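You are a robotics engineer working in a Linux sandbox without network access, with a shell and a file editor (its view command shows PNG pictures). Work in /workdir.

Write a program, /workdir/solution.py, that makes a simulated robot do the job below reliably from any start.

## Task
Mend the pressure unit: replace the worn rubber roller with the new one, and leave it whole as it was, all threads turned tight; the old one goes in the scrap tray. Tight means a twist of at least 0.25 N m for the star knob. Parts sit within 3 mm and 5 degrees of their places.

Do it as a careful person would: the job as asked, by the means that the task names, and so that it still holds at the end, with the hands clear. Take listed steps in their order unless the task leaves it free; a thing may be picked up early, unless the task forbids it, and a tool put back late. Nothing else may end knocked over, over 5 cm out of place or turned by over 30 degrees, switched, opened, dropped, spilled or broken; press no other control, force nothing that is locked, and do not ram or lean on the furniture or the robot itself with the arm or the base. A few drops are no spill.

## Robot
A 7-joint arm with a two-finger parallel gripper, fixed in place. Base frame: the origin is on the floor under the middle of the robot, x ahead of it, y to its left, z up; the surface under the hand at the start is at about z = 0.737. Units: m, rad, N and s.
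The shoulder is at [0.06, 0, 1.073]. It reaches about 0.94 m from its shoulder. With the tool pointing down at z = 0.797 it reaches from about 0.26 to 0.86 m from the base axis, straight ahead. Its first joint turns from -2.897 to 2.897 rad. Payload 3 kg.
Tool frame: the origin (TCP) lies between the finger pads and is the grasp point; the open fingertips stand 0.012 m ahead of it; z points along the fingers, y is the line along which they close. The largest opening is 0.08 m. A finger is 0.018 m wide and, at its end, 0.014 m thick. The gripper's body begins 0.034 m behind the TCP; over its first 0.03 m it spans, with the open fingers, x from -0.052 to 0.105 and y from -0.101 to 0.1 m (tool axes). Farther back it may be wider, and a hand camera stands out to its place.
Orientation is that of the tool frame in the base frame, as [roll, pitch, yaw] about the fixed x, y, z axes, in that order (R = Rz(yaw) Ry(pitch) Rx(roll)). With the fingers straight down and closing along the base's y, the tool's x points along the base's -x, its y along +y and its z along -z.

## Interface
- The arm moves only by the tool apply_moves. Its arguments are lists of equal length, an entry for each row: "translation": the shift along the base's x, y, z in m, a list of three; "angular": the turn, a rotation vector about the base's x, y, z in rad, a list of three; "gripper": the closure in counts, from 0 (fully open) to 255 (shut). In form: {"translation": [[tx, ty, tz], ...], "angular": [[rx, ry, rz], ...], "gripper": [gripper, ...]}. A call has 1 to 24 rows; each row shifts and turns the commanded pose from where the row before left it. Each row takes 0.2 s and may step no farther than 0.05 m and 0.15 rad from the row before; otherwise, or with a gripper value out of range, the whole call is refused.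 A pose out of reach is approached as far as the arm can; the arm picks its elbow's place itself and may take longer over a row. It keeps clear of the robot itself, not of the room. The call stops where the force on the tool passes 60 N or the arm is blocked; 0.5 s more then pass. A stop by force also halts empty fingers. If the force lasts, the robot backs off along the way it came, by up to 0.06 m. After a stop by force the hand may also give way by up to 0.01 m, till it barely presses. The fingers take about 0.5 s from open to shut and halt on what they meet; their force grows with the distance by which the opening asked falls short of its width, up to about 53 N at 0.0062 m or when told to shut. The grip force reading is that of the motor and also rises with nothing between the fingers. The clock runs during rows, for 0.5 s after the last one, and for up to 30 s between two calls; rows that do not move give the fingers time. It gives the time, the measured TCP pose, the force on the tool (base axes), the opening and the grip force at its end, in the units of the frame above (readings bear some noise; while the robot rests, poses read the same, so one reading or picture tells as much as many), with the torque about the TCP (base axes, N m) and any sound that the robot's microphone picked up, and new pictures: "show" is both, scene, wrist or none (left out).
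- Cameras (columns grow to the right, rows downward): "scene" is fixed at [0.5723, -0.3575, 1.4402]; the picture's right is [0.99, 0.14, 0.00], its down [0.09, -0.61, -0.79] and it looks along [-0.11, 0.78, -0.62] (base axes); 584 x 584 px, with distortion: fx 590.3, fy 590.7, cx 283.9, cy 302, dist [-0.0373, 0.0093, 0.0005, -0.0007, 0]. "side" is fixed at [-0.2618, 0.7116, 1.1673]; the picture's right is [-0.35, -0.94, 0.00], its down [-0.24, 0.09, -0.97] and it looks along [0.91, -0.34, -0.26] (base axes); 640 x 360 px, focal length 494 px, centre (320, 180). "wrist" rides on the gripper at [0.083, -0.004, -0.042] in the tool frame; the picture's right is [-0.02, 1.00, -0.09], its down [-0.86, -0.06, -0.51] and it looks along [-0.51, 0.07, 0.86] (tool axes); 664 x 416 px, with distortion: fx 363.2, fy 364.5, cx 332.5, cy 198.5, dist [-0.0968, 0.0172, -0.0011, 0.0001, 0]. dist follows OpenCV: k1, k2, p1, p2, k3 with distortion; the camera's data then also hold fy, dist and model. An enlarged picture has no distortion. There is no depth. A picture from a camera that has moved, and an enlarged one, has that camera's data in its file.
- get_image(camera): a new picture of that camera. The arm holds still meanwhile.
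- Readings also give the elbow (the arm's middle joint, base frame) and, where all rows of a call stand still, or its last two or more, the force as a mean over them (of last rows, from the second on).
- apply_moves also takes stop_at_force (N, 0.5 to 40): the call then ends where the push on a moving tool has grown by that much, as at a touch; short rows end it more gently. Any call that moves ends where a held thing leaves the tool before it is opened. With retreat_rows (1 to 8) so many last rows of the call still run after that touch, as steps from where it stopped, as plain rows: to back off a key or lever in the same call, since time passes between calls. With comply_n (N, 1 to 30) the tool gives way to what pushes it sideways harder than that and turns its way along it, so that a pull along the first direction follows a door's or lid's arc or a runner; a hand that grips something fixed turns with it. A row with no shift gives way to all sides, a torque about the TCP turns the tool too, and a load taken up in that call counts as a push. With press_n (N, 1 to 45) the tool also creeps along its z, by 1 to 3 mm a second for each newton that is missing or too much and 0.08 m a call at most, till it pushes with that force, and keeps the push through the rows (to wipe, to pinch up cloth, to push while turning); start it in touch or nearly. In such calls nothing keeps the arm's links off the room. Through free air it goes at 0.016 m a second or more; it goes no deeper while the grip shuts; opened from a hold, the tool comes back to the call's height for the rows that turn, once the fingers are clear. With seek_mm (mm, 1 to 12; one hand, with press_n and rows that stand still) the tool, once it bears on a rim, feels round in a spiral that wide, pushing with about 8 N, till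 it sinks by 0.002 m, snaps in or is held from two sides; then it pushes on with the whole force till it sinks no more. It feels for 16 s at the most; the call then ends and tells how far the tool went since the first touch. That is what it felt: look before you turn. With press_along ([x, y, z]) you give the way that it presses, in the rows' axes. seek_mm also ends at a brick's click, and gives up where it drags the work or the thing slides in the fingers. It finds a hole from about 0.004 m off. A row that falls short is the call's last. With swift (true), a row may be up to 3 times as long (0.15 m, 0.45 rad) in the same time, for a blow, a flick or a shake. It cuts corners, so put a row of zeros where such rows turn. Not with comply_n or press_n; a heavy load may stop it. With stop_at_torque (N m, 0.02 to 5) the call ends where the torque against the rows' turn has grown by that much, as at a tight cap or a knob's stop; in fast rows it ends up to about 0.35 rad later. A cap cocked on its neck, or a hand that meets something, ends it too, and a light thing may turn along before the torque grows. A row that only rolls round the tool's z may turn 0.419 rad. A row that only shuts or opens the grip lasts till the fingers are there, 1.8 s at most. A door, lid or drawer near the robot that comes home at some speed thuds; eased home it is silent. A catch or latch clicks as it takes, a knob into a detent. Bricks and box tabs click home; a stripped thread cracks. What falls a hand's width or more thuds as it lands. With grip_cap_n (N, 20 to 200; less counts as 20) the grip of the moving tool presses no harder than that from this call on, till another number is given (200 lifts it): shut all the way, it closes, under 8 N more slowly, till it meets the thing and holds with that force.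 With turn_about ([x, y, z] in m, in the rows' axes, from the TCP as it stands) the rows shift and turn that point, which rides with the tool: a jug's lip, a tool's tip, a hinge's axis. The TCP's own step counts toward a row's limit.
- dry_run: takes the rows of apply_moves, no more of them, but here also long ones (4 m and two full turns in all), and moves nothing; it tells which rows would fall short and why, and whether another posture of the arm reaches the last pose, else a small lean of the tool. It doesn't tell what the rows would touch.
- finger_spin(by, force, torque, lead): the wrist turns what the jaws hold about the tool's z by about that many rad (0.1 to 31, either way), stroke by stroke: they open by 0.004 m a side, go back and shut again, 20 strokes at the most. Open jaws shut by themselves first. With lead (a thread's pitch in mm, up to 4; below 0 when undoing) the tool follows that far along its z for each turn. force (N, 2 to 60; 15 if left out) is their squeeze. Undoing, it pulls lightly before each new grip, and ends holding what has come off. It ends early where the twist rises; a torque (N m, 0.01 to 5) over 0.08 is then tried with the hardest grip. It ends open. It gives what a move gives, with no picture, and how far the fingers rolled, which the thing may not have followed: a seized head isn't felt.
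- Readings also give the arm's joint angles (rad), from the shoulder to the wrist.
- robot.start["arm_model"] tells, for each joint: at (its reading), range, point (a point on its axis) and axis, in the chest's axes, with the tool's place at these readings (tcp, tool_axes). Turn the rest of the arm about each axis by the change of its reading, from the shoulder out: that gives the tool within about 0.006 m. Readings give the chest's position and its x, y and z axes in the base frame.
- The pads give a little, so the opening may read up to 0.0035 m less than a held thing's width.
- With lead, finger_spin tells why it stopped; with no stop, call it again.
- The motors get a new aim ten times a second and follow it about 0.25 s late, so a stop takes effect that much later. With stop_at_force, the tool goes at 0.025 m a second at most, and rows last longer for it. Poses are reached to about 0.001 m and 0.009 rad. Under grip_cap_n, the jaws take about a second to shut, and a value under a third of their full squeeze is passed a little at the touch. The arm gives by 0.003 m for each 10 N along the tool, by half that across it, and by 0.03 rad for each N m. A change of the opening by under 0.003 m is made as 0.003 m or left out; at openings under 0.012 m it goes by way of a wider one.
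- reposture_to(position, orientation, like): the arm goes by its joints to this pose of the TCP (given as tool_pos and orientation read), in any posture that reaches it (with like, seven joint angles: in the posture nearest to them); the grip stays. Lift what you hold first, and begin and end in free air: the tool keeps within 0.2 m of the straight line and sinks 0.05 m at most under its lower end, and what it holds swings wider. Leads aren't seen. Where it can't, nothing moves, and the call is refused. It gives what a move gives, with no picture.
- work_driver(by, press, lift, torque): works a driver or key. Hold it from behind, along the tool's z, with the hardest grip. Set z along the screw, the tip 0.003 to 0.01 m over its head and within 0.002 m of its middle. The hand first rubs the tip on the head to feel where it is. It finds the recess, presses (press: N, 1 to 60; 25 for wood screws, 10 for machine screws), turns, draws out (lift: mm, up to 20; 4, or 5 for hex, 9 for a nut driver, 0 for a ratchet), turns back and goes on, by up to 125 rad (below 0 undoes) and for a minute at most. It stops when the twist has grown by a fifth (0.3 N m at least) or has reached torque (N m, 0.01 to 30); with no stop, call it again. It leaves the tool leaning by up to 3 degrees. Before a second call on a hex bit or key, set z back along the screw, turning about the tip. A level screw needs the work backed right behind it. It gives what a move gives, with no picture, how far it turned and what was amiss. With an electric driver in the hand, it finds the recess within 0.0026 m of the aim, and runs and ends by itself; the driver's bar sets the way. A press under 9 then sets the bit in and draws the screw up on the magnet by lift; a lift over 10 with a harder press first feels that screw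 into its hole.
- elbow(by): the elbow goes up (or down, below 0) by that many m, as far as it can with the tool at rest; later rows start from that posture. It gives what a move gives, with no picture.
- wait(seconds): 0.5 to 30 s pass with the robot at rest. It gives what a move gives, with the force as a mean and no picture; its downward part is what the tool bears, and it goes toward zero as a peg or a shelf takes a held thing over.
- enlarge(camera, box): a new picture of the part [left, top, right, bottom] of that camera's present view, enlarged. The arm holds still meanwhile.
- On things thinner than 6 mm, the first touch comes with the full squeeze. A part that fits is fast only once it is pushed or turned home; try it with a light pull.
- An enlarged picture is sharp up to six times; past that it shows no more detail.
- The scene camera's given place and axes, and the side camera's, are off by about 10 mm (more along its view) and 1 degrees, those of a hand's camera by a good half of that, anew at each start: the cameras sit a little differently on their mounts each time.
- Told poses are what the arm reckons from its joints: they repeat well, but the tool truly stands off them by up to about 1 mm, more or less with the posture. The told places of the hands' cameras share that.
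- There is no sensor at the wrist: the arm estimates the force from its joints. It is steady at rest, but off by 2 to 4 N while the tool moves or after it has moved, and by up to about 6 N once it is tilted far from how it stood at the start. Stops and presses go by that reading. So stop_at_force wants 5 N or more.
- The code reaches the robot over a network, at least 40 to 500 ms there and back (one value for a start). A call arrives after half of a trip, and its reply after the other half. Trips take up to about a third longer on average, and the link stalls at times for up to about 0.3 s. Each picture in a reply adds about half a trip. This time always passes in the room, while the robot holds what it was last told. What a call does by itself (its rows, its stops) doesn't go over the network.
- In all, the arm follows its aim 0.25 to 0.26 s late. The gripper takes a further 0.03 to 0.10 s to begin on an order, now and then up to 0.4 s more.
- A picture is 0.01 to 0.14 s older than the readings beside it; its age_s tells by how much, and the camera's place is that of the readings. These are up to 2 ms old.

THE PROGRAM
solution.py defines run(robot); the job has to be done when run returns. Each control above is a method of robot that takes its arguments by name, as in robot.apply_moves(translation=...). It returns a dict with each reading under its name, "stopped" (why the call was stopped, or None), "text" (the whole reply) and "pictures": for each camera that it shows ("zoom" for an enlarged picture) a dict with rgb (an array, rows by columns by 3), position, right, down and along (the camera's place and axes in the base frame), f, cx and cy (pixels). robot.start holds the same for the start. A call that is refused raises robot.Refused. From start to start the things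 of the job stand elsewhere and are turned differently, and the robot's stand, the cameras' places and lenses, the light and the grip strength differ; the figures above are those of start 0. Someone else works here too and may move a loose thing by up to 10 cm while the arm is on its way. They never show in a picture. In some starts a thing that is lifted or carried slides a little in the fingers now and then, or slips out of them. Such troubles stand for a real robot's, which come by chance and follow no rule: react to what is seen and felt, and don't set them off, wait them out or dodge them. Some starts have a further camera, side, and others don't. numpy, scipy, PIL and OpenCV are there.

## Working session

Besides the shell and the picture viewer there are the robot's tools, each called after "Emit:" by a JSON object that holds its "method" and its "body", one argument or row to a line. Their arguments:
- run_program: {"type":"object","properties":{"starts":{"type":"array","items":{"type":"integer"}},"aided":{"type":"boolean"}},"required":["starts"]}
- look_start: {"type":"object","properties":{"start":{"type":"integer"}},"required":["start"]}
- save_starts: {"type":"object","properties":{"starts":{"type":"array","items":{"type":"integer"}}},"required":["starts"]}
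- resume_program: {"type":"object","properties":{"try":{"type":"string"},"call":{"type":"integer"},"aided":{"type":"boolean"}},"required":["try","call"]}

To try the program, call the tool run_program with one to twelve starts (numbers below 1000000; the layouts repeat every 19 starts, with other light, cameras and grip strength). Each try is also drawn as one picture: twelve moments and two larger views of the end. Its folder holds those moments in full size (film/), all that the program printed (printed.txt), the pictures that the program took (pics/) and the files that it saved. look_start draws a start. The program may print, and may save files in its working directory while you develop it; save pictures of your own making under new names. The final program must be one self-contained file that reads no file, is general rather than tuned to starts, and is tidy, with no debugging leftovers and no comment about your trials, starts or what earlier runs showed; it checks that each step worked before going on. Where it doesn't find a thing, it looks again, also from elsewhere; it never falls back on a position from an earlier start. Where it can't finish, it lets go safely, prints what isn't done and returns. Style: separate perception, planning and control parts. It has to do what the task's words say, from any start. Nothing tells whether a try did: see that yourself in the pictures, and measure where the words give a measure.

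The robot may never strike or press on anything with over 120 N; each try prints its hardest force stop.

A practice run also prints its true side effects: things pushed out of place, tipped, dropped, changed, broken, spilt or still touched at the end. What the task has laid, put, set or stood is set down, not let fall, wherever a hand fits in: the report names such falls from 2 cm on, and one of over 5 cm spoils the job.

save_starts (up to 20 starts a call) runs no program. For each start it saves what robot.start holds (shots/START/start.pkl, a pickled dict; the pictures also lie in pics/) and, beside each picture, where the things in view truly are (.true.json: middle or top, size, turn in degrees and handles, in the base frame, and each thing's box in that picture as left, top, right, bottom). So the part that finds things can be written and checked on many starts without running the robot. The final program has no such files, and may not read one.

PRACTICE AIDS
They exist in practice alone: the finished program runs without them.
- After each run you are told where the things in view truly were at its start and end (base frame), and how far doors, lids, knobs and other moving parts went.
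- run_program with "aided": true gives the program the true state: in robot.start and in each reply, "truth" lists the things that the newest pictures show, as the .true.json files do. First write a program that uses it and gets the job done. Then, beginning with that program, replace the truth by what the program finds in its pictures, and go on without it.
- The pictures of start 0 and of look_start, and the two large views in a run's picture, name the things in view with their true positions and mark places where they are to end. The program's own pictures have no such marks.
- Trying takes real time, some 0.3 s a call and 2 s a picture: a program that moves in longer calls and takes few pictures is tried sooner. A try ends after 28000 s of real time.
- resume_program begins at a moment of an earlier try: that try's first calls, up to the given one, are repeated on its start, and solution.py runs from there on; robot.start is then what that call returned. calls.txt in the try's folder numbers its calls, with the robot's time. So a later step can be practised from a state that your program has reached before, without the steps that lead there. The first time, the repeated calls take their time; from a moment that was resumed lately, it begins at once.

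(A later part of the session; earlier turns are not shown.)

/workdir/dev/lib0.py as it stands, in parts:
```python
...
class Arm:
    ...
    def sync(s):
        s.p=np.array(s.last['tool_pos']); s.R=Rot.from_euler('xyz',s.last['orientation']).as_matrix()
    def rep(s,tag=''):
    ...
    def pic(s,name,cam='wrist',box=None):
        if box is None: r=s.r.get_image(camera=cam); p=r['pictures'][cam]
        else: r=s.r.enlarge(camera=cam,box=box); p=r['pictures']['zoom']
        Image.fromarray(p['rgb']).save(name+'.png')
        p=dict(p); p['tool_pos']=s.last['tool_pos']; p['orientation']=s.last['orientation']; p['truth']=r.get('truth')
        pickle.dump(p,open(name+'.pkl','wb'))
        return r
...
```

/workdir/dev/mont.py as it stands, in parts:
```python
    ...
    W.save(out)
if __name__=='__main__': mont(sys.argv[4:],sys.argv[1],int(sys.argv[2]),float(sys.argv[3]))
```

View /workdir/view/a.png

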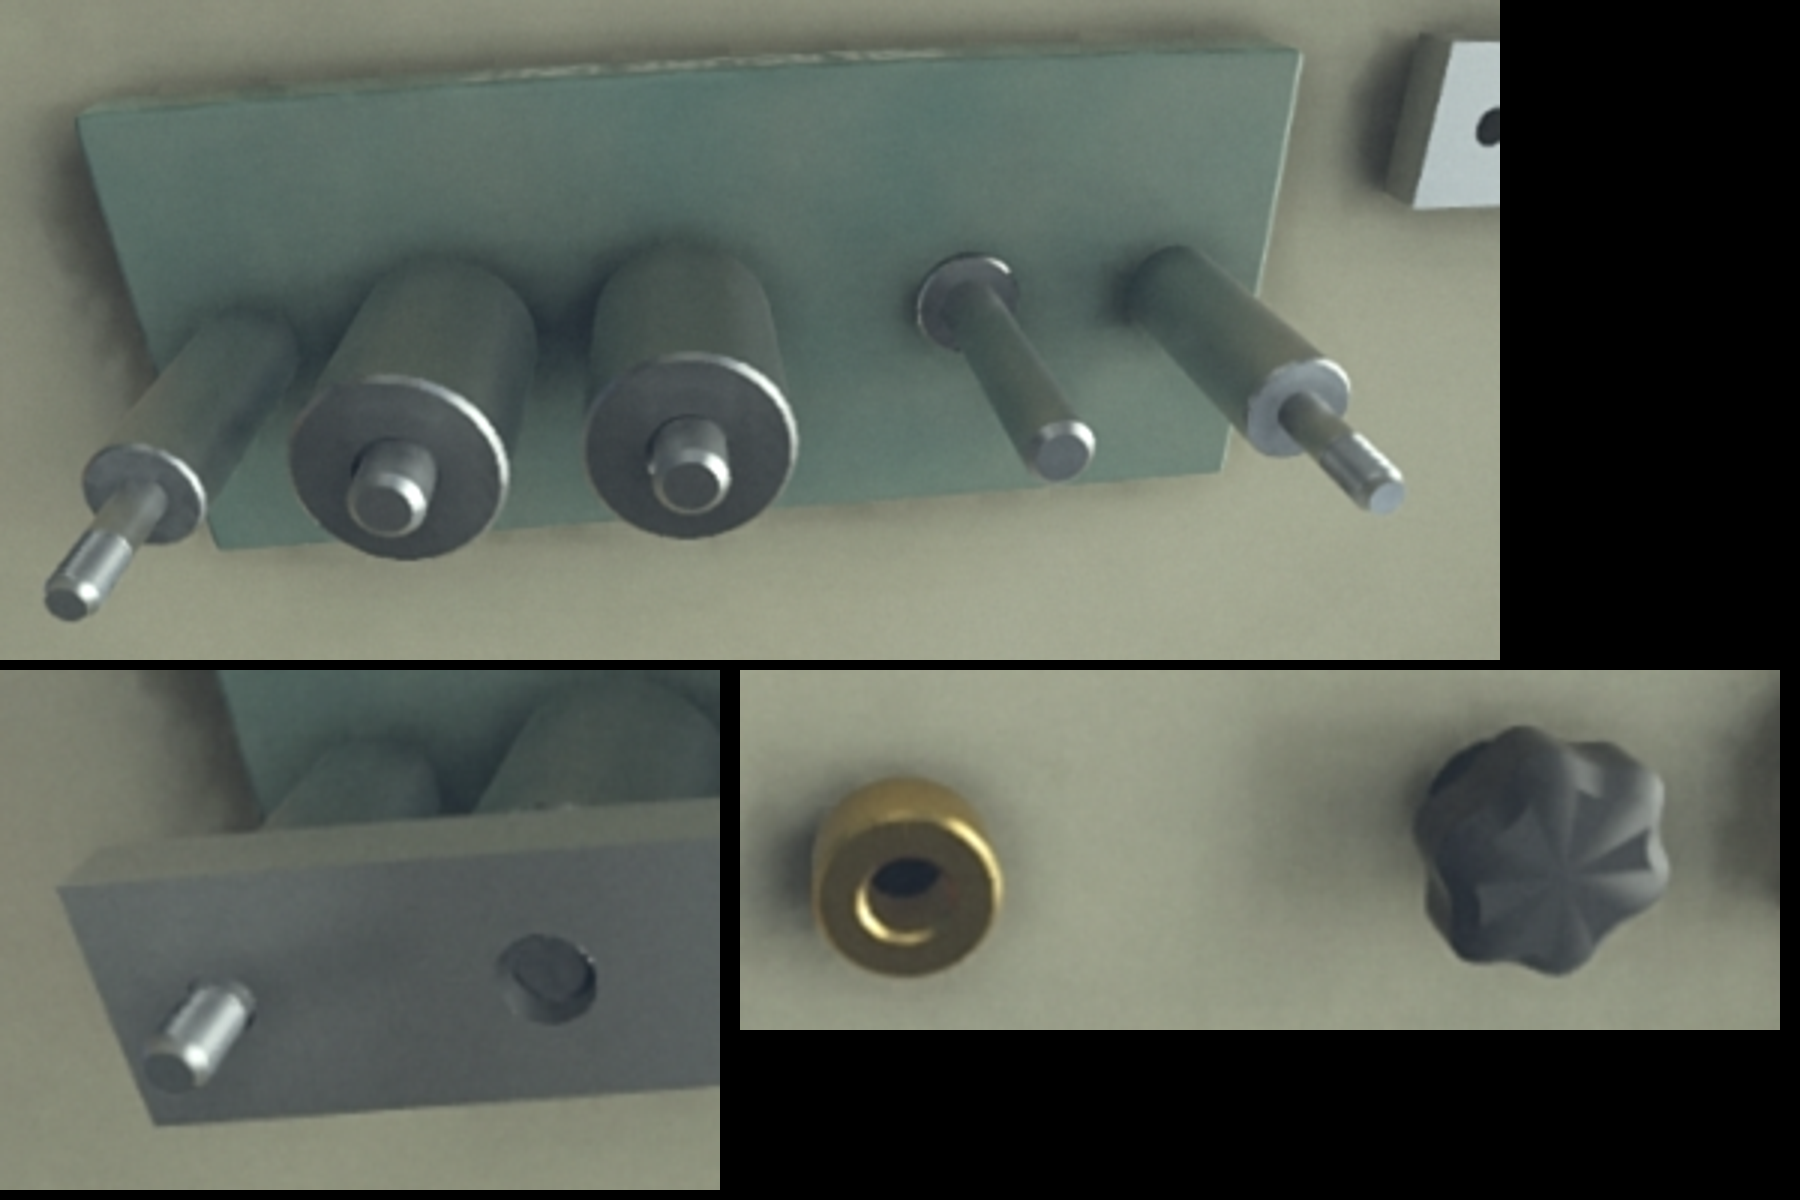

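```bash
cd /workdir; mkdir -p src; cat > src/a_head.py <<'E'
"""Mend the pressure unit: swap its worn rubber roller for the new one and build it up again.

The file has five parts: geometry, perception, planning, control and the job itself.
Things are found by fitting their outlines to the pictures of the wrist camera.
"""
from dataclasses import dataclass, replace

import cv2
import numpy as np
from scipy.spatial import ConvexHull
from scipy.spatial.transform import Rotation

MM = 0.001
X, Y, Z = np.eye(3)


class Trouble(Exception):
    """A step did not work out; it may be tried again after a new look."""


E
cat > src/b_geom.py <<'E'
# ====================================================================== geometry

def spin(vector):
    return Rotation.from_rotvec(vector).as_matrix()


def spin_of(matrix):
    return Rotation.from_matrix(matrix).as_rotvec()


def norm(vector):
    return float(np.linalg.norm(vector))


def unit(vectors):
    return vectors / np.maximum(np.linalg.norm(vectors, axis=-1, keepdims=True), 1e-12)


def wrap(angle, period=2 * np.pi):
    return (angle + period / 2) % period - period / 2


def heading(vector):
    return float(np.arctan2(vector[1], vector[0]))


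def level(angle):
    return np.array([np.cos(angle), np.sin(angle), 0.0])


def at_height(point, z):
    return np.array([point[0], point[1], z])


@dataclass(frozen=True, eq=False)
class Pose:
    """A frame: its origin p and its axes, the columns of R."""
    p: np.ndarray
    R: np.ndarray

    def __matmul__(self, other):
        return Pose(self.p + self.R @ other.p, self.R @ other.R)

    def inverse(self):
        return Pose(-self.R.T @ self.p, self.R.T)

    def outward(self, points):
        return np.asarray(points) @ self.R.T + self.p

    def inward(self, points):
        return (np.asarray(points) - self.p) @ self.R

    def shifted(self, by):
        return Pose(self.p + by, self.R)

    def lifted_to(self, z):
        return Pose(at_height(self.p, z), self.R)

    def turned(self, vector, about=None):
        about = self.p if about is None else about
        turn = spin(vector)
        return Pose(about + turn @ (self.p - about), turn @ self.R)

    @property
    def yaw(self):
        return heading(self.R[:, 0])


class Shape:
    """Edge samples (point, tangent, the normals of both faces) and convex blocks that fill the solid.

    A sharp edge shows whenever one of its faces does, a smooth one only as a silhouette.
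    """

    def __init__(self, edges=np.zeros((0, 4, 3)), sharp=np.zeros(0, bool), blocks=()):
        self.edges, self.sharp, self.blocks = edges, sharp, list(blocks)
        self._planes = None

    def __add__(self, other):
        return Shape(np.concatenate([self.edges, other.edges]), np.concatenate([self.sharp, other.sharp]),
                     self.blocks + other.blocks)

    def placed(self, mm=(0, 0, 0), R=np.eye(3)):
        pose = Pose(np.array(mm) * MM, R)
        edges = self.edges @ R.T
        edges[:, 0] += pose.p
        return Shape(edges, self.sharp, [pose.outward(block) for block in self.blocks])

    @property
    def planes(self):
        if self._planes is None:
            self._planes = [np.unique(ConvexHull(block).equations.round(6), axis=0) for block in self.blocks]
        return self._planes

    @property
    def corners(self):
        return np.concatenate(self.blocks)


def loft(rings, heights, spacing=2.5, creases=True, blocks=None):
    """The solid through counter-clockwise rings at rising heights, all in mm."""
    v = np.array([np.c_[ring, np.full(len(ring), z)] for ring, z in zip(rings, heights)], float) * MM
    ahead = np.roll(v, -1, axis=1)
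    sides = unit(np.cross(ahead[:-1] - v[:-1], v[1:] - v[:-1]))
    caps = np.tile(Z, (1, v.shape[1], 1))
    faces = np.concatenate([-caps, sides, caps])
    around = np.stack([v, ahead, faces[:-1], faces[1:]], 2).reshape(-1, 4, 3)
    upward = np.stack([v[:-1], v[1:], sides, np.roll(sides, 1, axis=1)], 2).reshape(-1, 4, 3)
    edges = []
    for a, b, n1, n2 in np.concatenate([around, upward]):
        count = max(1, round(norm(b - a) / (spacing * MM)))
        edges += [(a + (b - a) * (k + 0.5) / count, unit(b - a), n1, n2) for k in range(count)]
    edges = np.array(edges)
    sharp = creases & (np.sum(edges[:, 2] * edges[:, 3], 1) < 0.5)
    groups = [slice(None, None, 2 if v.shape[1] > 20 else 1)] if blocks is None else blocks
    return Shape(edges, sharp, [v[:, group].reshape(-1, 3) for group in groups])


def circle(radius, count=48):
    angles = np.arange(count) * 2 * np.pi / count
    return np.c_[radius * np.cos(angles), radius * np.sin(angles)]


def rectangle(length, width):
    return np.array([[-1, -1], [1, -1], [1, 1], [-1, 1]]) * [length / 2, width / 2]


def box(length, width, low, high, spacing=2.5):
    return loft([rectangle(length, width)] * 2, [low, high], spacing)


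def cylinder(radius, low, high, chamfer=0.0, count=48):
    if not chamfer:
        return loft([circle(radius, count)] * 2, [low, high])
    radii = [radius - chamfer, radius, radius, radius - chamfer]
    return loft([circle(r, count) for r in radii], [low, low + chamfer, high - chamfer, high])


def ring_mark(radius, z, facing, count=20):
    """A circle drawn on a flat face, such as the rim of a hole."""
    ring = np.c_[circle(radius, count), np.zeros(count)]
    normals = np.tile(facing * Z, (count, 1))
    return Shape(np.stack([(ring + z * Z) * MM, unit(np.cross(Z, ring)), normals, normals], 1), np.ones(count, bool))


def bore(radius, low, high, x=0.0, count=20):
    return (ring_mark(radius, low, -1, count) + ring_mark(radius, high, 1, count)).placed((x, 0, 0))


def block(x, y, z):
    """A box between these limits (mm) that only takes up room and shows no edges."""
    return Shape(blocks=[np.array([[a, b, c] for a in x for b in y for c in z]) * MM])


@dataclass(frozen=True, eq=False)
class Body:
    """A shape at a pose and scale."""
    shape: Shape
    pose: Pose
    scale: float = 1.0

    def at(self, pose):
        return replace(self, pose=pose)

    @property
    def corners(self):
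        return self.pose.outward(self.shape.corners * self.scale)

    @property
    def top(self):
        return float(self.corners[:, 2].max())

    @property
    def foot(self):
        return float(self.corners[:, 2].min())

    def outline(self, eye):
        """Points and tangents of the edges that face the eye, and which of them are silhouette."""
        edges = self.shape.edges
        sight = self.pose.inward(eye) / self.scale - edges[:, 0]
        first, second = np.sum(sight * edges[:, 2], 1) > 0, np.sum(sight * edges[:, 3], 1) > 0
        shown = (first != second) | (first & self.shape.sharp)
        return (self.pose.outward(edges[shown, 0] * self.scale), edges[shown, 1] @ self.pose.R.T,
                (first != second)[shown])

    def hides(self, points, eye):
        """Which points lie behind or inside this body, seen from the eye."""
        start = self.pose.inward(points) / self.scale
        ray = self.pose.inward(eye) / self.scale - start
        hidden = np.zeros(len(points), bool)
        for planes in self.shape.planes:
            out = start @ planes[:, :3].T + planes[:, 3] + 0.1 * MM
            rate = ray @ planes[:, :3].T
            cut = -out / np.where(np.abs(rate) < 1e-12, 1e-12, rate)
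            enter = np.where(rate <= -1e-12, cut, 0).max(1).clip(0)
            leave = np.where(rate > -1e-12, cut, 1).min(1).clip(max=1)
            hidden |= enter < leave
        return hidden

    def distance(self, points):
        """About how far each point is from this body; below zero inside it."""
        local = self.pose.inward(points) / self.scale
        return self.scale * np.min([(local @ p[:, :3].T + p[:, 3]).max(1) for p in self.shape.planes], axis=0)


E
cat > dev/m1.py <<'E'
exec(open('/workdir/src/a_head.py').read()+open('/workdir/src/b_geom.py').read())
import pickle
from PIL import Image
np.set_printoptions(precision=2,suppress=True,linewidth=200)
class View:
    def __init__(s,pic,mount,blockers=()):
        s.rgb=pic['rgb']; s.mount=mount
        R=np.c_[pic['right'],pic['down'],pic['along']]
        s.told=Pose(np.array(pic['position'],float),Rotation.from_matrix(R).as_matrix())
        s.f=np.array([pic['f'],pic.get('fy',pic['f'])]); s.c=np.array([pic['cx'],pic['cy']])+OFF
        s.dist=np.array(pic.get('dist',np.zeros(5)),float)
        log=np.log(cv2.GaussianBlur(s.rgb.astype(np.float32),(0,0),0.7)+25)
        m=log.mean(2,keepdims=True)
        s.tone=m+2.0*(log-m)
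        s.blockers=list(blockers)
    @property
    def pose(s): return s.told@s.mount[0]
    def project(s,P,pose=None):
        q=(pose or s.pose).inward(P); z=np.maximum(q[...,2],1e-3)
        x,y=(q[...,0]/z).clip(-1.6,1.6),(q[...,1]/z).clip(-1.6,1.6)
        k1,k2,p1,p2,k3=s.dist; r=x*x+y*y; g=1+r*(k1+r*(k2+r*k3))
        return np.stack([x*g+2*p1*x*y+p2*(r+2*x*x),y*g+p1*(r+2*y*y)+2*p2*x*y],-1)*s.f+s.c
    def inside(s,px,m=3):
        h,w=s.rgb.shape[:2]
        return (px[...,0]>m)&(px[...,1]>m)&(px[...,0]<w-1-m)&(px[...,1]<h-1-m)
    def outline(s,b,others):
        eye=s.pose.p
        P,T,sil=b.outline(eye); px=s.project(P); k=s.inside(px)
        P,T,px=P[k],T[k],px[k]
        k=np.ones(len(P),bool)
        for o in [b]+others+s.blockers: k&=~o.hides(P,eye)
        P,T,px=P[k],T[k],px[k]
        t=unit(s.project(P+T*1e-4)-px)
        return P,px,np.c_[-t[:,1],t[:,0]]
    def profile(s,px,n,reach):
        steps=np.arange(-reach-1.5,reach+1.6,0.5)
        t=np.c_[n[:,1],-n[:,0]]
        acc=0
        for a in(-1,0,1):
            g=(px[:,None]+steps[None,:,None]*n[:,None]+a*t[:,None]).astype(np.float32)
            acc=acc+cv2.remap(s.tone,g[...,0],g[...,1],cv2.INTER_CUBIC,borderMode=cv2.BORDER_REPLICATE)/3
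        return steps[1:-1],np.linalg.norm(acc[:,2:]-acc[:,:-2],axis=2)
    def find(s,px,n,reach):
        st,g=s.profile(px,n,reach)
        a,b,c=g[:,:-2],g[:,1:-1],g[:,2:]; st=st[1:-1]
        sc=np.where((b>=a)&(b>c),np.minimum(b,0.15)+0.1*b,0)*np.exp(-0.5*(st/(0.7*reach))**2)
        j=sc.argmax(1); i=np.arange(len(j))
        a,b,c=a[i,j],b[i,j],c[i,j]
        off=st[j]+0.25*(c-a)/np.maximum(2*b-a-c,1e-6)
        return off,np.where(sc[i,j]>0,np.clip((b-0.015)/0.06,0,1),0)
OFF=0.
def tw(b,d):
    return Body(b.shape,b.pose.turned(d[3:6]).shifted(d[:3]),b.scale*(1+d[6]))
def fit(bodies,free,views,others=(),cal=False,reaches=(12,8,5,3,2,2),verbose=True):
    bodies=list(bodies)
    idx=np.cumsum([0]+[len(f) for f in free]); N=idx[-1]+6*cal
    for reach in reaches:
        J=[];r=[];w=[];vi=[]
        for k,v in enumerate(views):
            for i,b in enumerate(bodies):
                P,px,n=v.outline(b,[o for o in bodies if o is not b]+list(others))
                if not len(P): continue
                off,wt=v.find(px,n,reach)
                G=np.stack([np.sum((v.project(P+1e-5*a)-px)*n,1)/1e-5 for a in np.eye(3)],1)
                arm=P-b.pose.p
                j=np.zeros((len(P),N))
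                j[:,idx[i]:idx[i+1]]=np.c_[G,np.cross(arm,G),np.sum(arm*G,1)][:,free[i]]
                if cal:
                    c=v.pose; j[:,-6:]=-np.c_[G@c.R,np.cross(P-c.p,G)@c.R]
                J.append(j);r.append(off);w.append(wt);vi.append(np.full(len(P),k))
        J,r,w,vi=map(np.concatenate,(J,r,w,vi)); d=np.zeros(N)
        for it in range(8):
            e=r-J@d; sg=max(0.35,reach*0.5*0.7**it)
            W=w/(1+(e/sg)**2)**2
            d=np.linalg.solve(J.T@(J*W[:,None])+np.eye(N)*10,J.T@(W*r))
        for i,b in enumerate(bodies):
            x=np.zeros(7);x[free[i]]=d[idx[i]:idx[i+1]]; bodies[i]=tw(b,x)
        if cal: views[0].mount[0]=views[0].mount[0]@Pose(d[-6:-3],spin(d[-3:]))
    e=r-J@d
    if verbose: print('   med',np.array([np.median(np.abs(e[(vi==k)&(w>0.5)])) for k in np.unique(vi)]),'inl',np.array([np.mean((np.abs(e[vi==k])<1)*w[vi==k]) for k in np.unique(vi)]))
    return bodies
def draw(v,bodies,k=2):
    im=cv2.resize(v.rgb,None,fx=k,fy=k,interpolation=cv2.INTER_CUBIC)
    for b in bodies:
        P,px,n=v.outline(b,[o for o in bodies if o is not b])
        for p in px:
            q=np.round((p+0.5)*k-0.5).astype(int); cv2.circle(im,tuple(q.tolist()),1,(255,0,255),-1)
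    return im
def load(f,mount):
    p=pickle.load(open('/workdir/runs/'+f+'.pkl','rb'))
    tool=Pose(np.array(p['tool_pos']),Rotation.from_euler('xyz',p['orientation']).as_matrix())
    v=View(p,mount); v.tool=tool
    return v
def guard_shape(L=232,Wd=47,H=18,t=3):
    h=Wd/2
    sec=np.array([[-h,-9],[-h+t,-9],[-h+t,9-t],[h-t,9-t],[h-t,-9],[h,-9],[h,9],[-h,9]])
    s=loft([sec]*2,[-L/2,L/2],3,blocks=[[0,1,2,7],[2,3,6,7],[3,4,5,6]]).placed(R=np.c_[Y,Z,X])
    return s
def grid(ims,cols,out):
    h=max(i.shape[0] for i in ims); w=max(i.shape[1] for i in ims)
    W=np.zeros((h*((len(ims)+cols-1)//cols),w*cols,3),np.uint8)
    for j,i in enumerate(ims): W[h*(j//cols):h*(j//cols)+i.shape[0],w*(j%cols):w*(j%cols)+i.shape[1]]=i
    Image.fromarray(W).save(out)
if __name__=='__main__':
  for OFF in(0,-0.5):
    mount=[Pose(np.zeros(3),np.eye(3))]
    V=[load('004_start0/s0_'+k,mount) for k in['0','1','2','t0','t1']]+[load('002_start0/'+k,mount) for k in['w1','w3','w4','w5','w5z']]
    s=0.933;R=spin(Z*np.radians(-49.2))
    g=Body(guard_shape(),Pose(np.array([0.5097,0.449,0.810]),R),s)
    b=Body(box(240,100,0,16,4),Pose(np.array([0.5097,0.449,0.7372]),R),s)
    g,=fit([g],[[0,1,2,5,6]],V,cal=True,reaches=(25,20,12,8,5,3,2,2))
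    print(mount[0].p*1000,spin_of(mount[0].R)*1000,g.pose.p*1000,np.degrees(g.pose.yaw),g.scale)
    b,=fit([b],[[0,1,2,5,6]],V,[g]);print(b.pose.p*1000,np.degrees(b.pose.yaw),b.scale)
    for v in V:
        h,=fit([g],[[0,1,2,5]],[v],reaches=(3,2,2),verbose=False); print((h.pose.p-g.pose.p)*1000,round(1000*(h.pose.yaw-g.pose.yaw),1),v.tool.inward(v.pose.p)*1000)
  grid([draw(v,[g,b],1) for v in V],3,'/workdir/view/a.png')
E
python3 dev/m1.py
```

```text
   med [0.18 0.27 0.24 0.28 0.29 0.14 0.47 0.24 0.22 0.13] inl [0.92 0.76 0.93 0.9  0.88 0.78 0.79 0.93 0.92 0.91]
[-2.05  0.4  -5.75] [1.23 5.94 6.53] [509.88 449.09 809.48] -49.39067938939245 0.9269063692563099
   med [0.19 0.58 0.2  0.9  0.29 0.28 0.39 0.21 0.26 0.21] inl [0.98 0.78 0.99 0.51 0.94 0.79 0.53 0.98 0.86 0.88]
[510.14 448.88 737.03] -49.44319549014177 0.9200473771443629
[ 0.7  -0.98  1.23] -0.4 [ 84.59  -5.72 -46.89]
[ 0.08  0.48 -0.6 ] 0.2 [ 84.93  -6.01 -46.84]
[-1.04  0.91  1.47] -0.8 [ 85.02  -6.27 -46.85]
[ 0.53  0.06 -0.25] 1.3 [ 84.79  -6.7  -46.92]
[ 0.52 -0.42  1.32] 1.1 [ 84.67  -6.07 -46.29]
[ 0.19  0.2  -0.5 ] 0.2 [ 85.04  -5.54 -46.91]
[-0.2   0.36 -0.73] -0.3 [ 84.98  -5.78 -46.69]
[ 0.57 -0.69  1.02] -0.2 [ 84.31  -5.35 -47.09]
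[ 0.34 -0.25  0.2 ] -0.8 [ 85.27  -5.63 -46.85]
[ 0.05 -0.13  0.22] 0.3 [ 84.77  -5.67 -47.15]
   med [0.2  0.25 0.22 0.3  0.31 0.13 0.47 0.23 0.18 0.12] inl [0.92 0.76 0.93 0.88 0.88 0.78 0.79 0.93 0.93 0.89]
[-2.02  0.44 -5.81] [2.67 4.51 6.09] [509.93 449.05 809.52] -49.36570359638933 0.9272165405566367
   med [0.18 0.59 0.22 0.89 0.22 0.28 0.38 0.21 0.22 0.09] inl [0.98 0.77 0.99 0.41 0.94 0.79 0.53 0.98 0.84 0.96]
[510.23 448.87 736.83] -49.41449401791049 0.9214118480201694
[ 0.7  -1.    1.26] -0.4 [ 84.58  -5.7  -46.97]
[ 0.08  0.46 -0.58] 0.1 [ 84.93  -6.   -46.91]
[-1.07  0.92  1.47] -0.8 [ 85.02  -6.26 -46.92]
[ 0.57  0.07 -0.27] 2.3 [ 84.79  -6.68 -46.99]
[ 0.43 -0.31  1.37] 0.9 [ 84.67  -6.05 -46.36]
[ 0.17  0.2  -0.49] 0.2 [ 85.04  -5.53 -46.99]
[-0.19  0.34 -0.72] -0.3 [ 84.98  -5.76 -46.77]
[ 0.56 -0.7   1.03] -0.3 [ 84.31  -5.33 -47.16]
[ 0.19 -0.18  0.15] -0.8 [ 85.27  -5.62 -46.92]
[ 0.04 -0.03  0.09] -0.1 [ 84.77  -5.65 -47.22]
```

View /workdir/view/a.png

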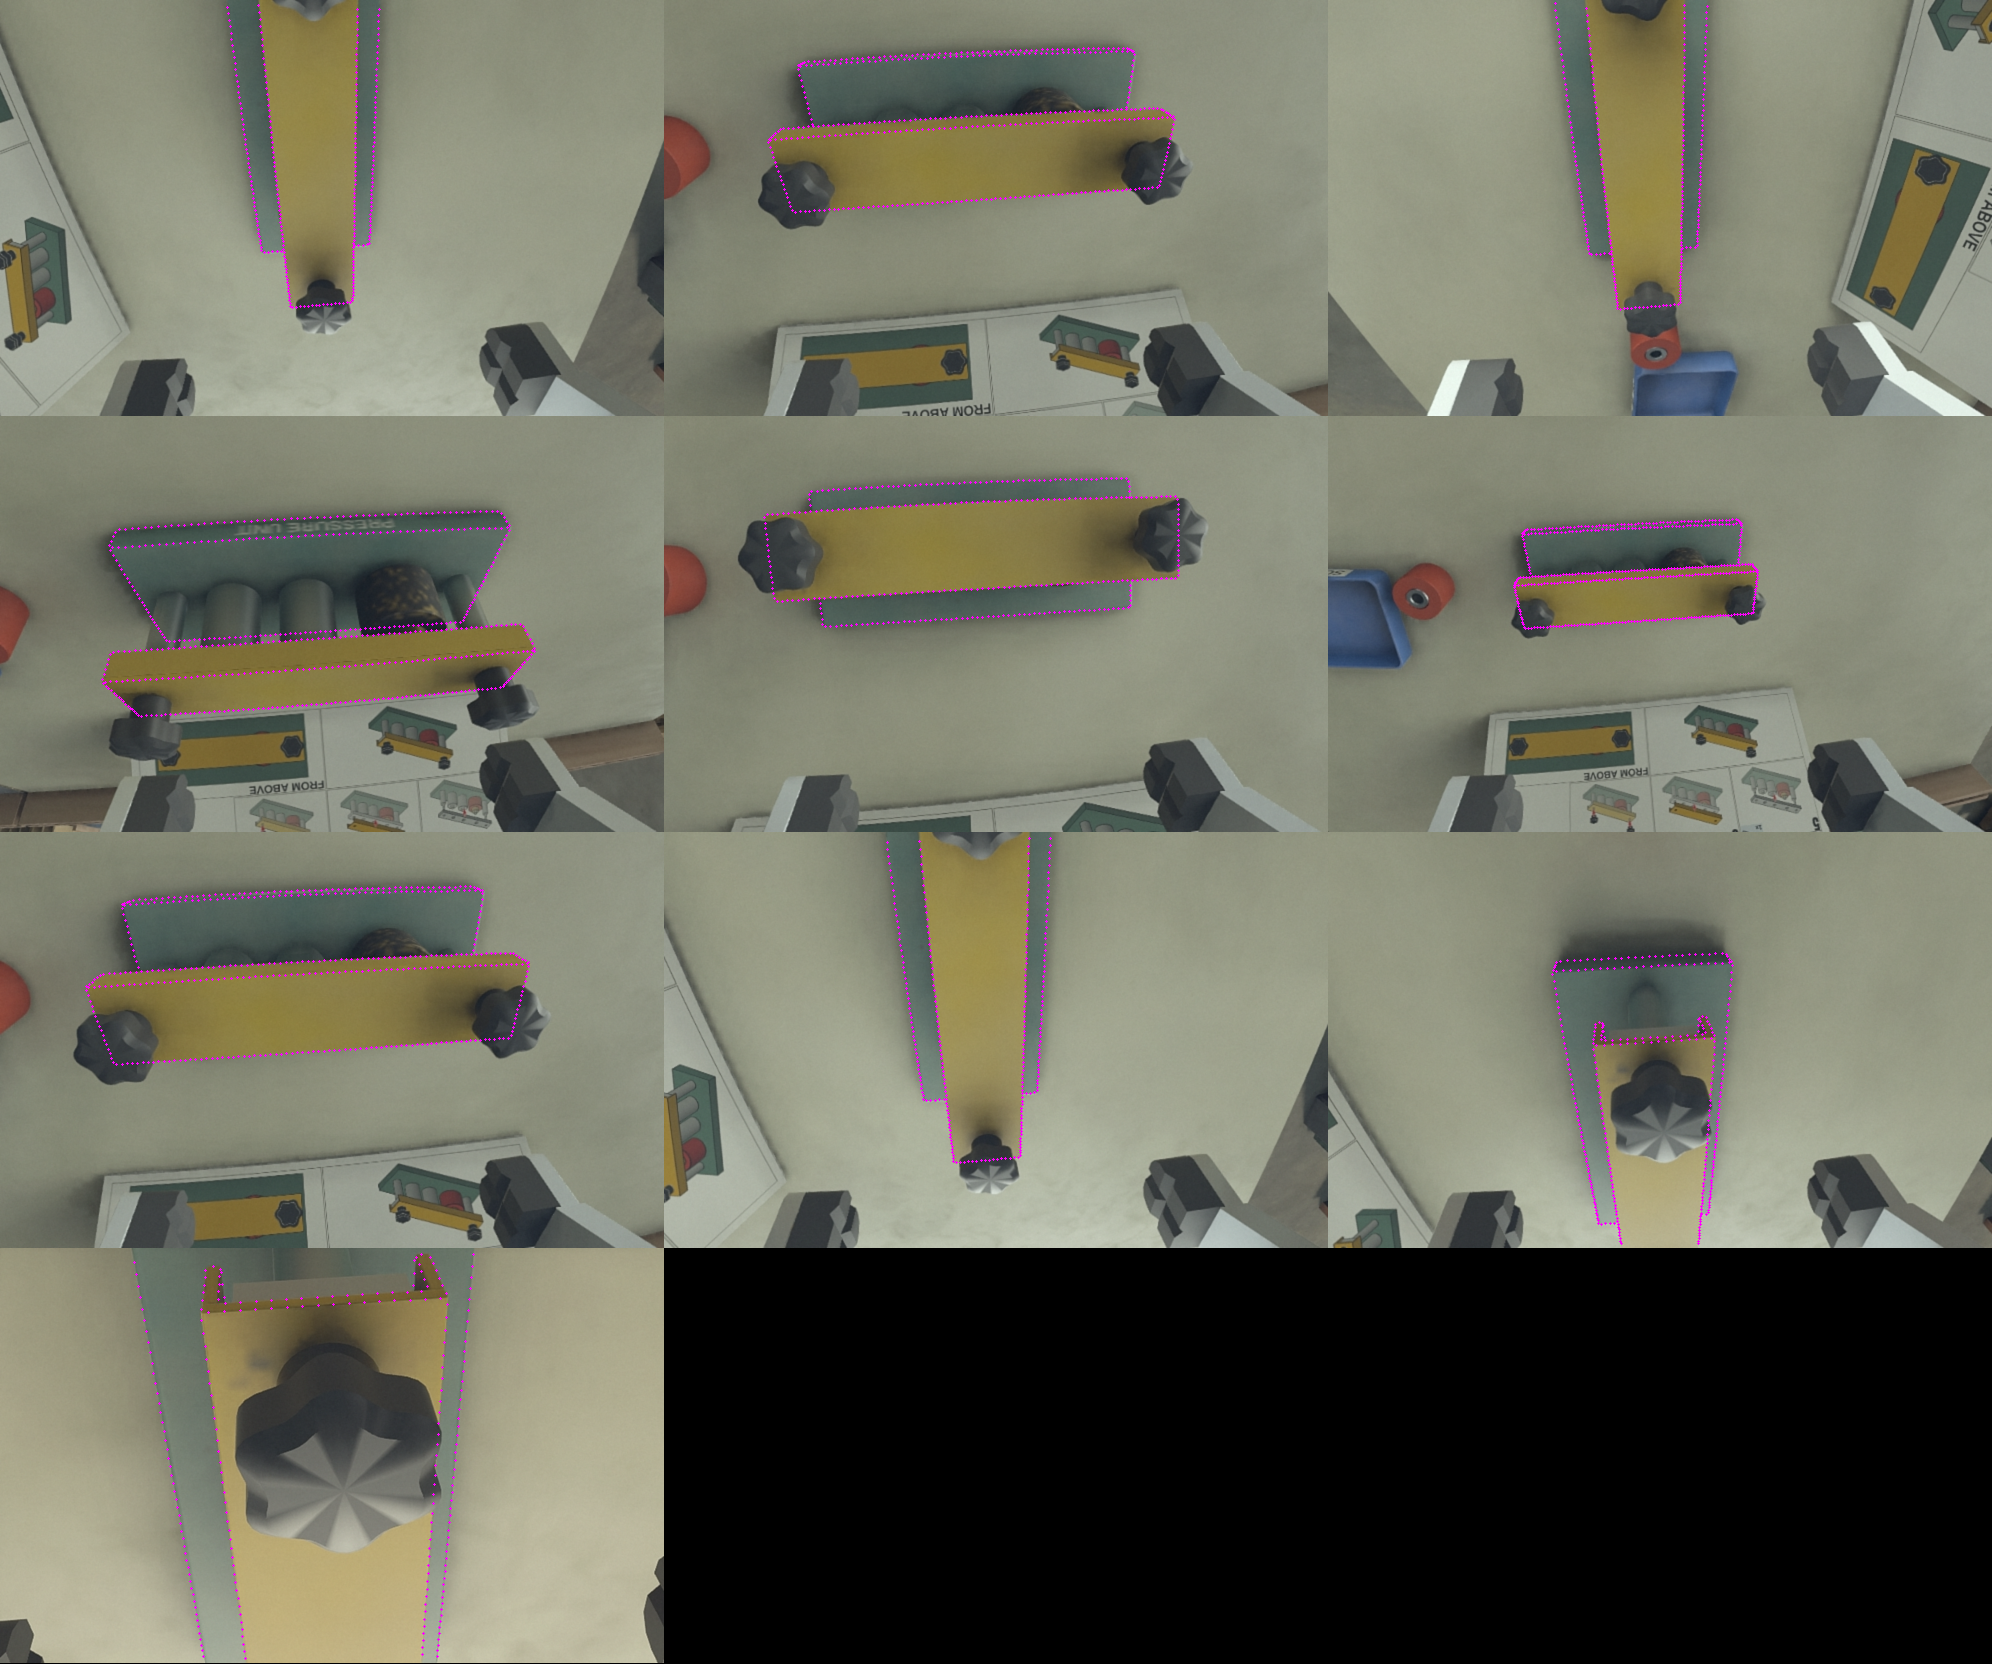

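```bash
cd /workdir; cat > dev/m2.py <<'E'
import m1
from m1 import *
mount=[Pose(np.array([-2.02,0.44,-5.81])*MM,spin(np.array([2.67,4.51,6.09])*MM))]
for off in (0,-0.5):
  m1.OFF=off
  for a,b in(('002_start0/w5','002_start0/w5z'),('002_start0/w2','002_start0/w2z3'),('002_start0/w2','002_start0/w2z4')):
    A,B=load(a,mount),load(b,mount)
    h,w=B.rgb.shape[:2]; uv=np.stack(np.meshgrid(np.arange(w),np.arange(h)),-1)
    P=B.pose.outward(np.concatenate([(uv-B.c)/B.f,np.ones((h,w,1))],-1)); px=A.project(P).astype(np.float32)
    W=cv2.remap(A.rgb,px[...,0],px[...,1],cv2.INTER_CUBIC)
    M=np.eye(2,3,dtype=np.float32)
    c,M=cv2.findTransformECC(W.mean(2).astype(np.float32),B.rgb.mean(2).astype(np.float32),M,cv2.MOTION_TRANSLATION)
    print(off,b,M[:,2],B.f/A.f)
m1.OFF=-0.5
def knob_shape(p):
    n=72;a=np.arange(n)*2*np.pi/n
    star=(p['kr']+p['ka']*np.cos(6*a)+p['kb']*np.cos(12*a))[:,None]*circle(1,n)
    bl=[[(c+d)%n for c in(12*k,12*k+36) for d in(-2,0,2)] for k in range(3)]+[slice(6,None,12)]
    return loft([star*p['kc0'],star,star,star*p['kc']],[p['kz0'],p['kz1'],p['kz2'],p['kz3']],creases=False,blocks=bl)+cylinder(p['kh'],0,p['kz0'],count=32)
P=dict(gL=232,gW=47,gH=18,bL=240,bW=100,bH=16,bc=1,px=98,pr=10,pz=72,sr=4,sz=100,ar=5,az=82,a0=-52,a1=8,a2=56,rr=18,rz=71,
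       brL=226,brW=36,h1=4.5,h2=6,gh=5,cr=14,ch=6,wr=27,wh=10,kr=17.5,ka=1.5,kb=0,kc0=0.9,kc=0.85,kz0=14,kz1=16,kz2=26,kz3=29,kh=9,
       mx=-2.02,my=0.44,mz=-5.81,ma=2.67,mb=4.51,mc=6.09,T=737.0)
s=0.933
poses=dict(U0=(510,449,-49.4),U1=(510,449.3,-49.2),G0=(509.9,449,-49.4),G1=(510,449.2,-49.2),G2=(263,566,-49),B1=(510,449.2,-49.2),B2=(324,618,-49),C=(429,380,0),N=(662,282,0),K1=(369,443,-3),K2=(486,310,-80),K3=(450.4,518.4,87),K4=(569.4,379.6,-106))
for k,v in poses.items():
    P[k+'x'],P[k+'y'],P[k+'a']=v
P['K3z']=88;P['K4z']=88
import functools
class Track(dict):
    def __getitem__(s,k): s.used.add(k); return dict.__getitem__(s,k)
cache={}
def cached(f,p):
    if f not in cache:
        t=Track(p);t.used=set();r=f(t);cache[f]=(sorted(t.used),{})
    ks,c=cache[f]; key=tuple(p[k] for k in ks)
    if key not in c: c[key]=f(p)
    return c[key]
def base(p):
    L,W,H,c=p['bL'],p['bW'],p['bH'],p['bc']
    sh=loft([rectangle(L-2*c,W-2*c),rectangle(L,W),rectangle(L,W),rectangle(L-2*c,W-2*c)],[0,c,H-c,H],4)
    for x in(-p['px'],p['px']): sh=sh+(cylinder(p['pr'],16,p['pz'],0.8,32)+cylinder(p['sr'],p['pz'],p['sz'],1.2,20)).placed((x,0,0))
    for x in(p['a0'],p['a1'],p['a2']): sh=sh+cylinder(p['ar'],19,p['az'],1.2,20).placed((x,0,0))
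    for x in(p['a1'],p['a2']): sh=sh+cylinder(p['rr'],19,p['rz'],1.0).placed((x,0,0))
    return sh
def guard(p): return guard_shape(p['gL'],p['gW'])+bore(p['gh'],6,9,p['px'])+bore(p['gh'],6,9,-p['px'])
def bridge(p):
    sh=box(p['brL'],p['brW'],-6,6,3)
    for x in(-p['px'],p['px']): sh=sh+bore(p['h1'],-6,6,x)
    for x in(p['a0'],p['a1'],p['a2']): sh=sh+bore(p['h2'],-6,6,x)
    return sh
def collar(p): return cylinder(p['cr'],-7,7,1.0)+bore(p['ch'],-7,7)
def roller(p): return cylinder(p['wr'],-19,19,p['wc'])+bore(p['wh'],-19,19)
P['wc']=1.0
def scene(p,state):
    def B(f,k,z,dx=0):
        R=spin(Z*np.radians(p[k+'a']))
        return Body(cached(f,p),Pose(np.array([p[k+'x'],p[k+'y'],p['T']+z*s])*MM+R[:,0]*dx*s*MM,R),s)
    N=B(roller,'N',19)
    if state==0: return [B(base,'U0',0),B(guard,'G0',78),B(bridge,'G0',78),B(knob_shape,'K3',p['K3z']),B(knob_shape,'K4',p['K4z']),N,B(roller,'U0',38,p['a0'])]
    L=[B(base,'U1',0),N,B(knob_shape,'K1',0),B(knob_shape,'K2',0)]
    L+=[B(guard,'G1',78) if state<2 else B(guard,'G2',9),B(bridge,'B1',78) if state<3 else B(bridge,'B2',6),B(collar,'U1',64,p['a0']) if state<4 else B(collar,'C',7)]
    if state<5: L+=[B(roller,'U1',38,p['a0'])]
    return L
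V=[(0,load('004_start0/s0_'+k,mount)) for k in['0','1','2','t0','t1']]+[(0,load('002_start0/'+k,mount)) for k in['w1','w3','w4','w5','w5z']]
V+=[(1,load(f'004_start0/s1_{k}',mount)) for k in range(3)]
V+=[(min(j,5),load(f'005_start0/s{j}_{k}',mount)) for j in range(2,9) for k in range(3)]+[(5,load('005_start0/lowz',mount))]
fing=block((-12,12),(38,70),(-40,13))+block((-12,12),(-70,-38),(-40,13))
for st,v in V: v.blockers=[Body(fing,v.tool)]
def M(p): return Pose(np.array([p['mx'],p['my'],p['mz']])*MM,spin(np.array([p['ma'],p['mb'],p['mc']])*MM))
keys=[k for k in P if k not in('gH',)]
for reach in(6,4,3,2,2):
    mount[0]=M(P); J=[];r=[];w=[]
    S={st:scene(P,st) for st in range(6)}
    D={(st,k):scene({**P,k:P[k]+1e-3},st) for st in range(6) for k in keys}
    for st,v in V:
        eye=v.pose.p
        for i,b in enumerate(S[st]):
            Pw,px,n=v.outline(b,[o for o in S[st] if o is not b])
            if not len(Pw): continue
            allp=b.pose.outward(b.shape.edges[:,0]*s)
            from scipy.spatial import cKDTree
            ix=cKDTree(allp).query(Pw)[1]
            off,wt=v.find(px,n,reach); j=np.zeros((len(Pw),len(keys)))
            for c,k in enumerate(keys):
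                d=D[st,k][i]
                if k[0]=='m': q=v.project(Pw,v.told@M({**P,k:P[k]+1e-3}))
                elif len(d.shape.edges)!=len(allp) or (d.shape is b.shape and np.array_equal(d.pose.p,b.pose.p) and np.array_equal(d.pose.R,b.pose.R)): continue
                else: q=v.project(d.pose.outward(d.shape.edges[ix,0]*s))
                j[:,c]=np.sum((q-px)*n,1)/1e-3
            J.append(j);r.append(off);w.append(wt)
    J,r,w=map(np.concatenate,(J,r,w)); d=np.zeros(len(keys))
    for it in range(8):
        e=r-J@d; sg=max(0.5,reach*0.5*0.7**it); W=w/(1+(e/sg)**2)**2
        d=np.linalg.solve(J.T@(J*W[:,None])+np.diag([100 if k[:2]=='kc' else 1 for k in keys]),J.T@(W*r))
    for k,x in zip(keys,d): P[k]+=x
    print(reach,np.median(np.abs(e[w>0.5])))
print({k:round(float(x),2) for k,x in P.items()})
mount[0]=M(P)
for st,v in V:
    S=scene(P,st); h,=fit([S[0]],[[0,1,5]],[v],S[1:],reaches=(3,2,2),verbose=False); print(st,(h.pose.p-S[0].pose.p)*1000,round(1000*(h.pose.yaw-S[0].pose.yaw),1),end=' | ')
grid([draw(V[i][1],scene(P,V[i][0]),1.5) for i in(3,9,23,26,29,34)],2,'/workdir/view/a.png')
E
cd dev; time python3 m2.py
```

```text
0 002_start0/w5z [ 0.17 -1.03] [2.02 2.01]
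0 002_start0/w2z3 [0.66 0.72] [2.2  2.19]
0 002_start0/w2z4 [0.48 0.64] [2.2 2.2]
-0.5 002_start0/w5z [-0.38 -1.55] [2.02 2.01]
-0.5 002_start0/w2z3 [0.04 0.1 ] [2.2  2.19]
-0.5 002_start0/w2z4 [-0.15 -0.  ] [2.2 2.2]
6 0.3678826952275053
4 0.3320098580171883
3 0.31784465750606916
2 0.31001320009457184
2 0.3111142279793039
{'gL': 230.77, 'gW': 46.87, 'gH': 18.0, 'bL': 237.68, 'bW': 99.47, 'bH': 16.19, 'bc': 1.34, 'px': 97.85, 'pr': 9.91, 'pz': 71.74, 'sr': 3.73, 'sz': 100.11, 'ar': 6.0, 'az': 80.83, 'a0': -52.05, 'a1': 7.92, 'a2': 55.89, 'rr': 17.99, 'rz': 71.06, 'brL': 225.63, 'brW': 36.12, 'h1': 3.84, 'h2': 6.16, 'gh': 4.21, 'cr': 13.84, 'ch': 7.07, 'wr': 26.79, 'wh': 11.16, 'kr': 17.36, 'ka': 1.4, 'kb': 0.02, 'kc0': 1.0, 'kc': 0.79, 'kz0': 16.02, 'kz1': 16.01, 'kz2': 25.87, 'kz3': 29.1, 'kh': 9.76, 'mx': -2.16, 'my': 0.52, 'mz': -6.37, 'ma': 3.1, 'mb': 4.89, 'mc': 5.3, 'T': 736.93, 'U0x': 510.06, 'U0y': 448.99, 'U0a': -49.34, 'U1x': 510.35, 'U1y': 449.41, 'U1a': -48.96, 'G0x': 509.91, 'G0y': 449.03, 'G0a': -49.31, 'G1x': 510.42, 'G1y': 449.02, 'G1a': -48.95, 'G2x': 263.04, 'G2y': 565.78, 'G2a': -49.03, 'B1x': 510.47, 'B1y': 449.23, 'B1a': -49.11, 'B2x': 323.66, 'B2y': 618.46, 'B2a': -49.28, 'Cx': 429.23, 'Cy': 380.07, 'Ca': -0.13, 'Nx': 661.86, 'Ny': 282.13, 'Na': 0.09, 'K1x': 368.76, 'K1y': 443.54, 'K1a': -2.7, 'K2x': 486.6, 'K2y': 310.23, 'K2a': -79.64, 'K3x': 450.27, 'K3y': 518.28, 'K3a': 86.36, 'K4x': 569.25, 'K4y': 379.91, 'K4a': -106.24, 'K3z': 87.58, 'K4z': 87.87, 'wc': 1.08}
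0 [-0.14  0.24  0.  ] -0.7 | 0 [0.14 0.07 0.  ] 0.8 | 0 [-0.22 -0.02  0.  ] -1.0 | 0 [-0.02 -0.04  0.  ] 1.0 | 0 [ 0.04 -0.05  0.  ] -0.3 | 0 [-0.11 -0.01  0.  ] 0.1 | 0 [-0.12 -0.02  0.  ] 0.9 | 0 [-0.19  0.41  0.  ] -0.4 | 0 [ 0.47 -0.38  0.  ] -1.2 | 0 [ 0.37 -0.44  0.  ] 0.4 | 1 [-0.2   0.07  0.  ] -6.4 | 1 [ 0.1  -0.18  0.  ] -4.6 | 1 [ 0.04 -0.26  0.  ] -6.3 | 2 [ 0.18 -0.26  0.  ] -6.1 | 2 [ 0.19 -0.07  0.  ] -4.2 | 2 [-0.11  0.04  0.  ] -5.5 | 3 [-0.48 -0.03  0.  ] -4.5 | 3 [-0.35 -0.04  0.  ] -6.3 | 3 [ 0.   -0.26  0.  ] -5.5 | 4 [0.42 0.35 0.  ] -5.9 | 4 [0.67 0.48 0.  ] -5.4 | 4 [0.93 0.38 0.  ] -4.9 | 5 [-0.05  0.06  0.  ] 0.6 | 5 [-0.23 -0.05  0.  ] 1.3 | 5 [ 0.29 -0.14  0.  ] 1.8 | 5 [1.25 0.06 0.  ] -9.2 | 5 [ 0.89 -0.09  0.  ] -12.3 | Traceback (most recent call last):
  File "/workdir/dev/m2.py", line 100, in <module>
    S=scene(P,st); h,=fit([S[0]],[[0,1,5]],[v],S[1:],reaches=(3,2,2),verbose=False); print(st,(h.pose.p-S[0].pose.p)*1000,round(1000*(h.pose.yaw-S[0].pose.yaw),1),end=' | ')
                      ~~~^^^^^^^^^^^^^^^^^^^^^^^^^^^^^^^^^^^^^^^^^^^^^^^^^^^^^^^^^^
  File "/workdir/dev/m1.py", line 71, in fit
    J,r,w,vi=map(np.concatenate,(J,r,w,vi)); d=np.zeros(N)
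    ^^^^^^^^
ValueError: need at least one array to concatenate

real	0m13.946s
user	0m14.811s
sys	0m0.263s
```

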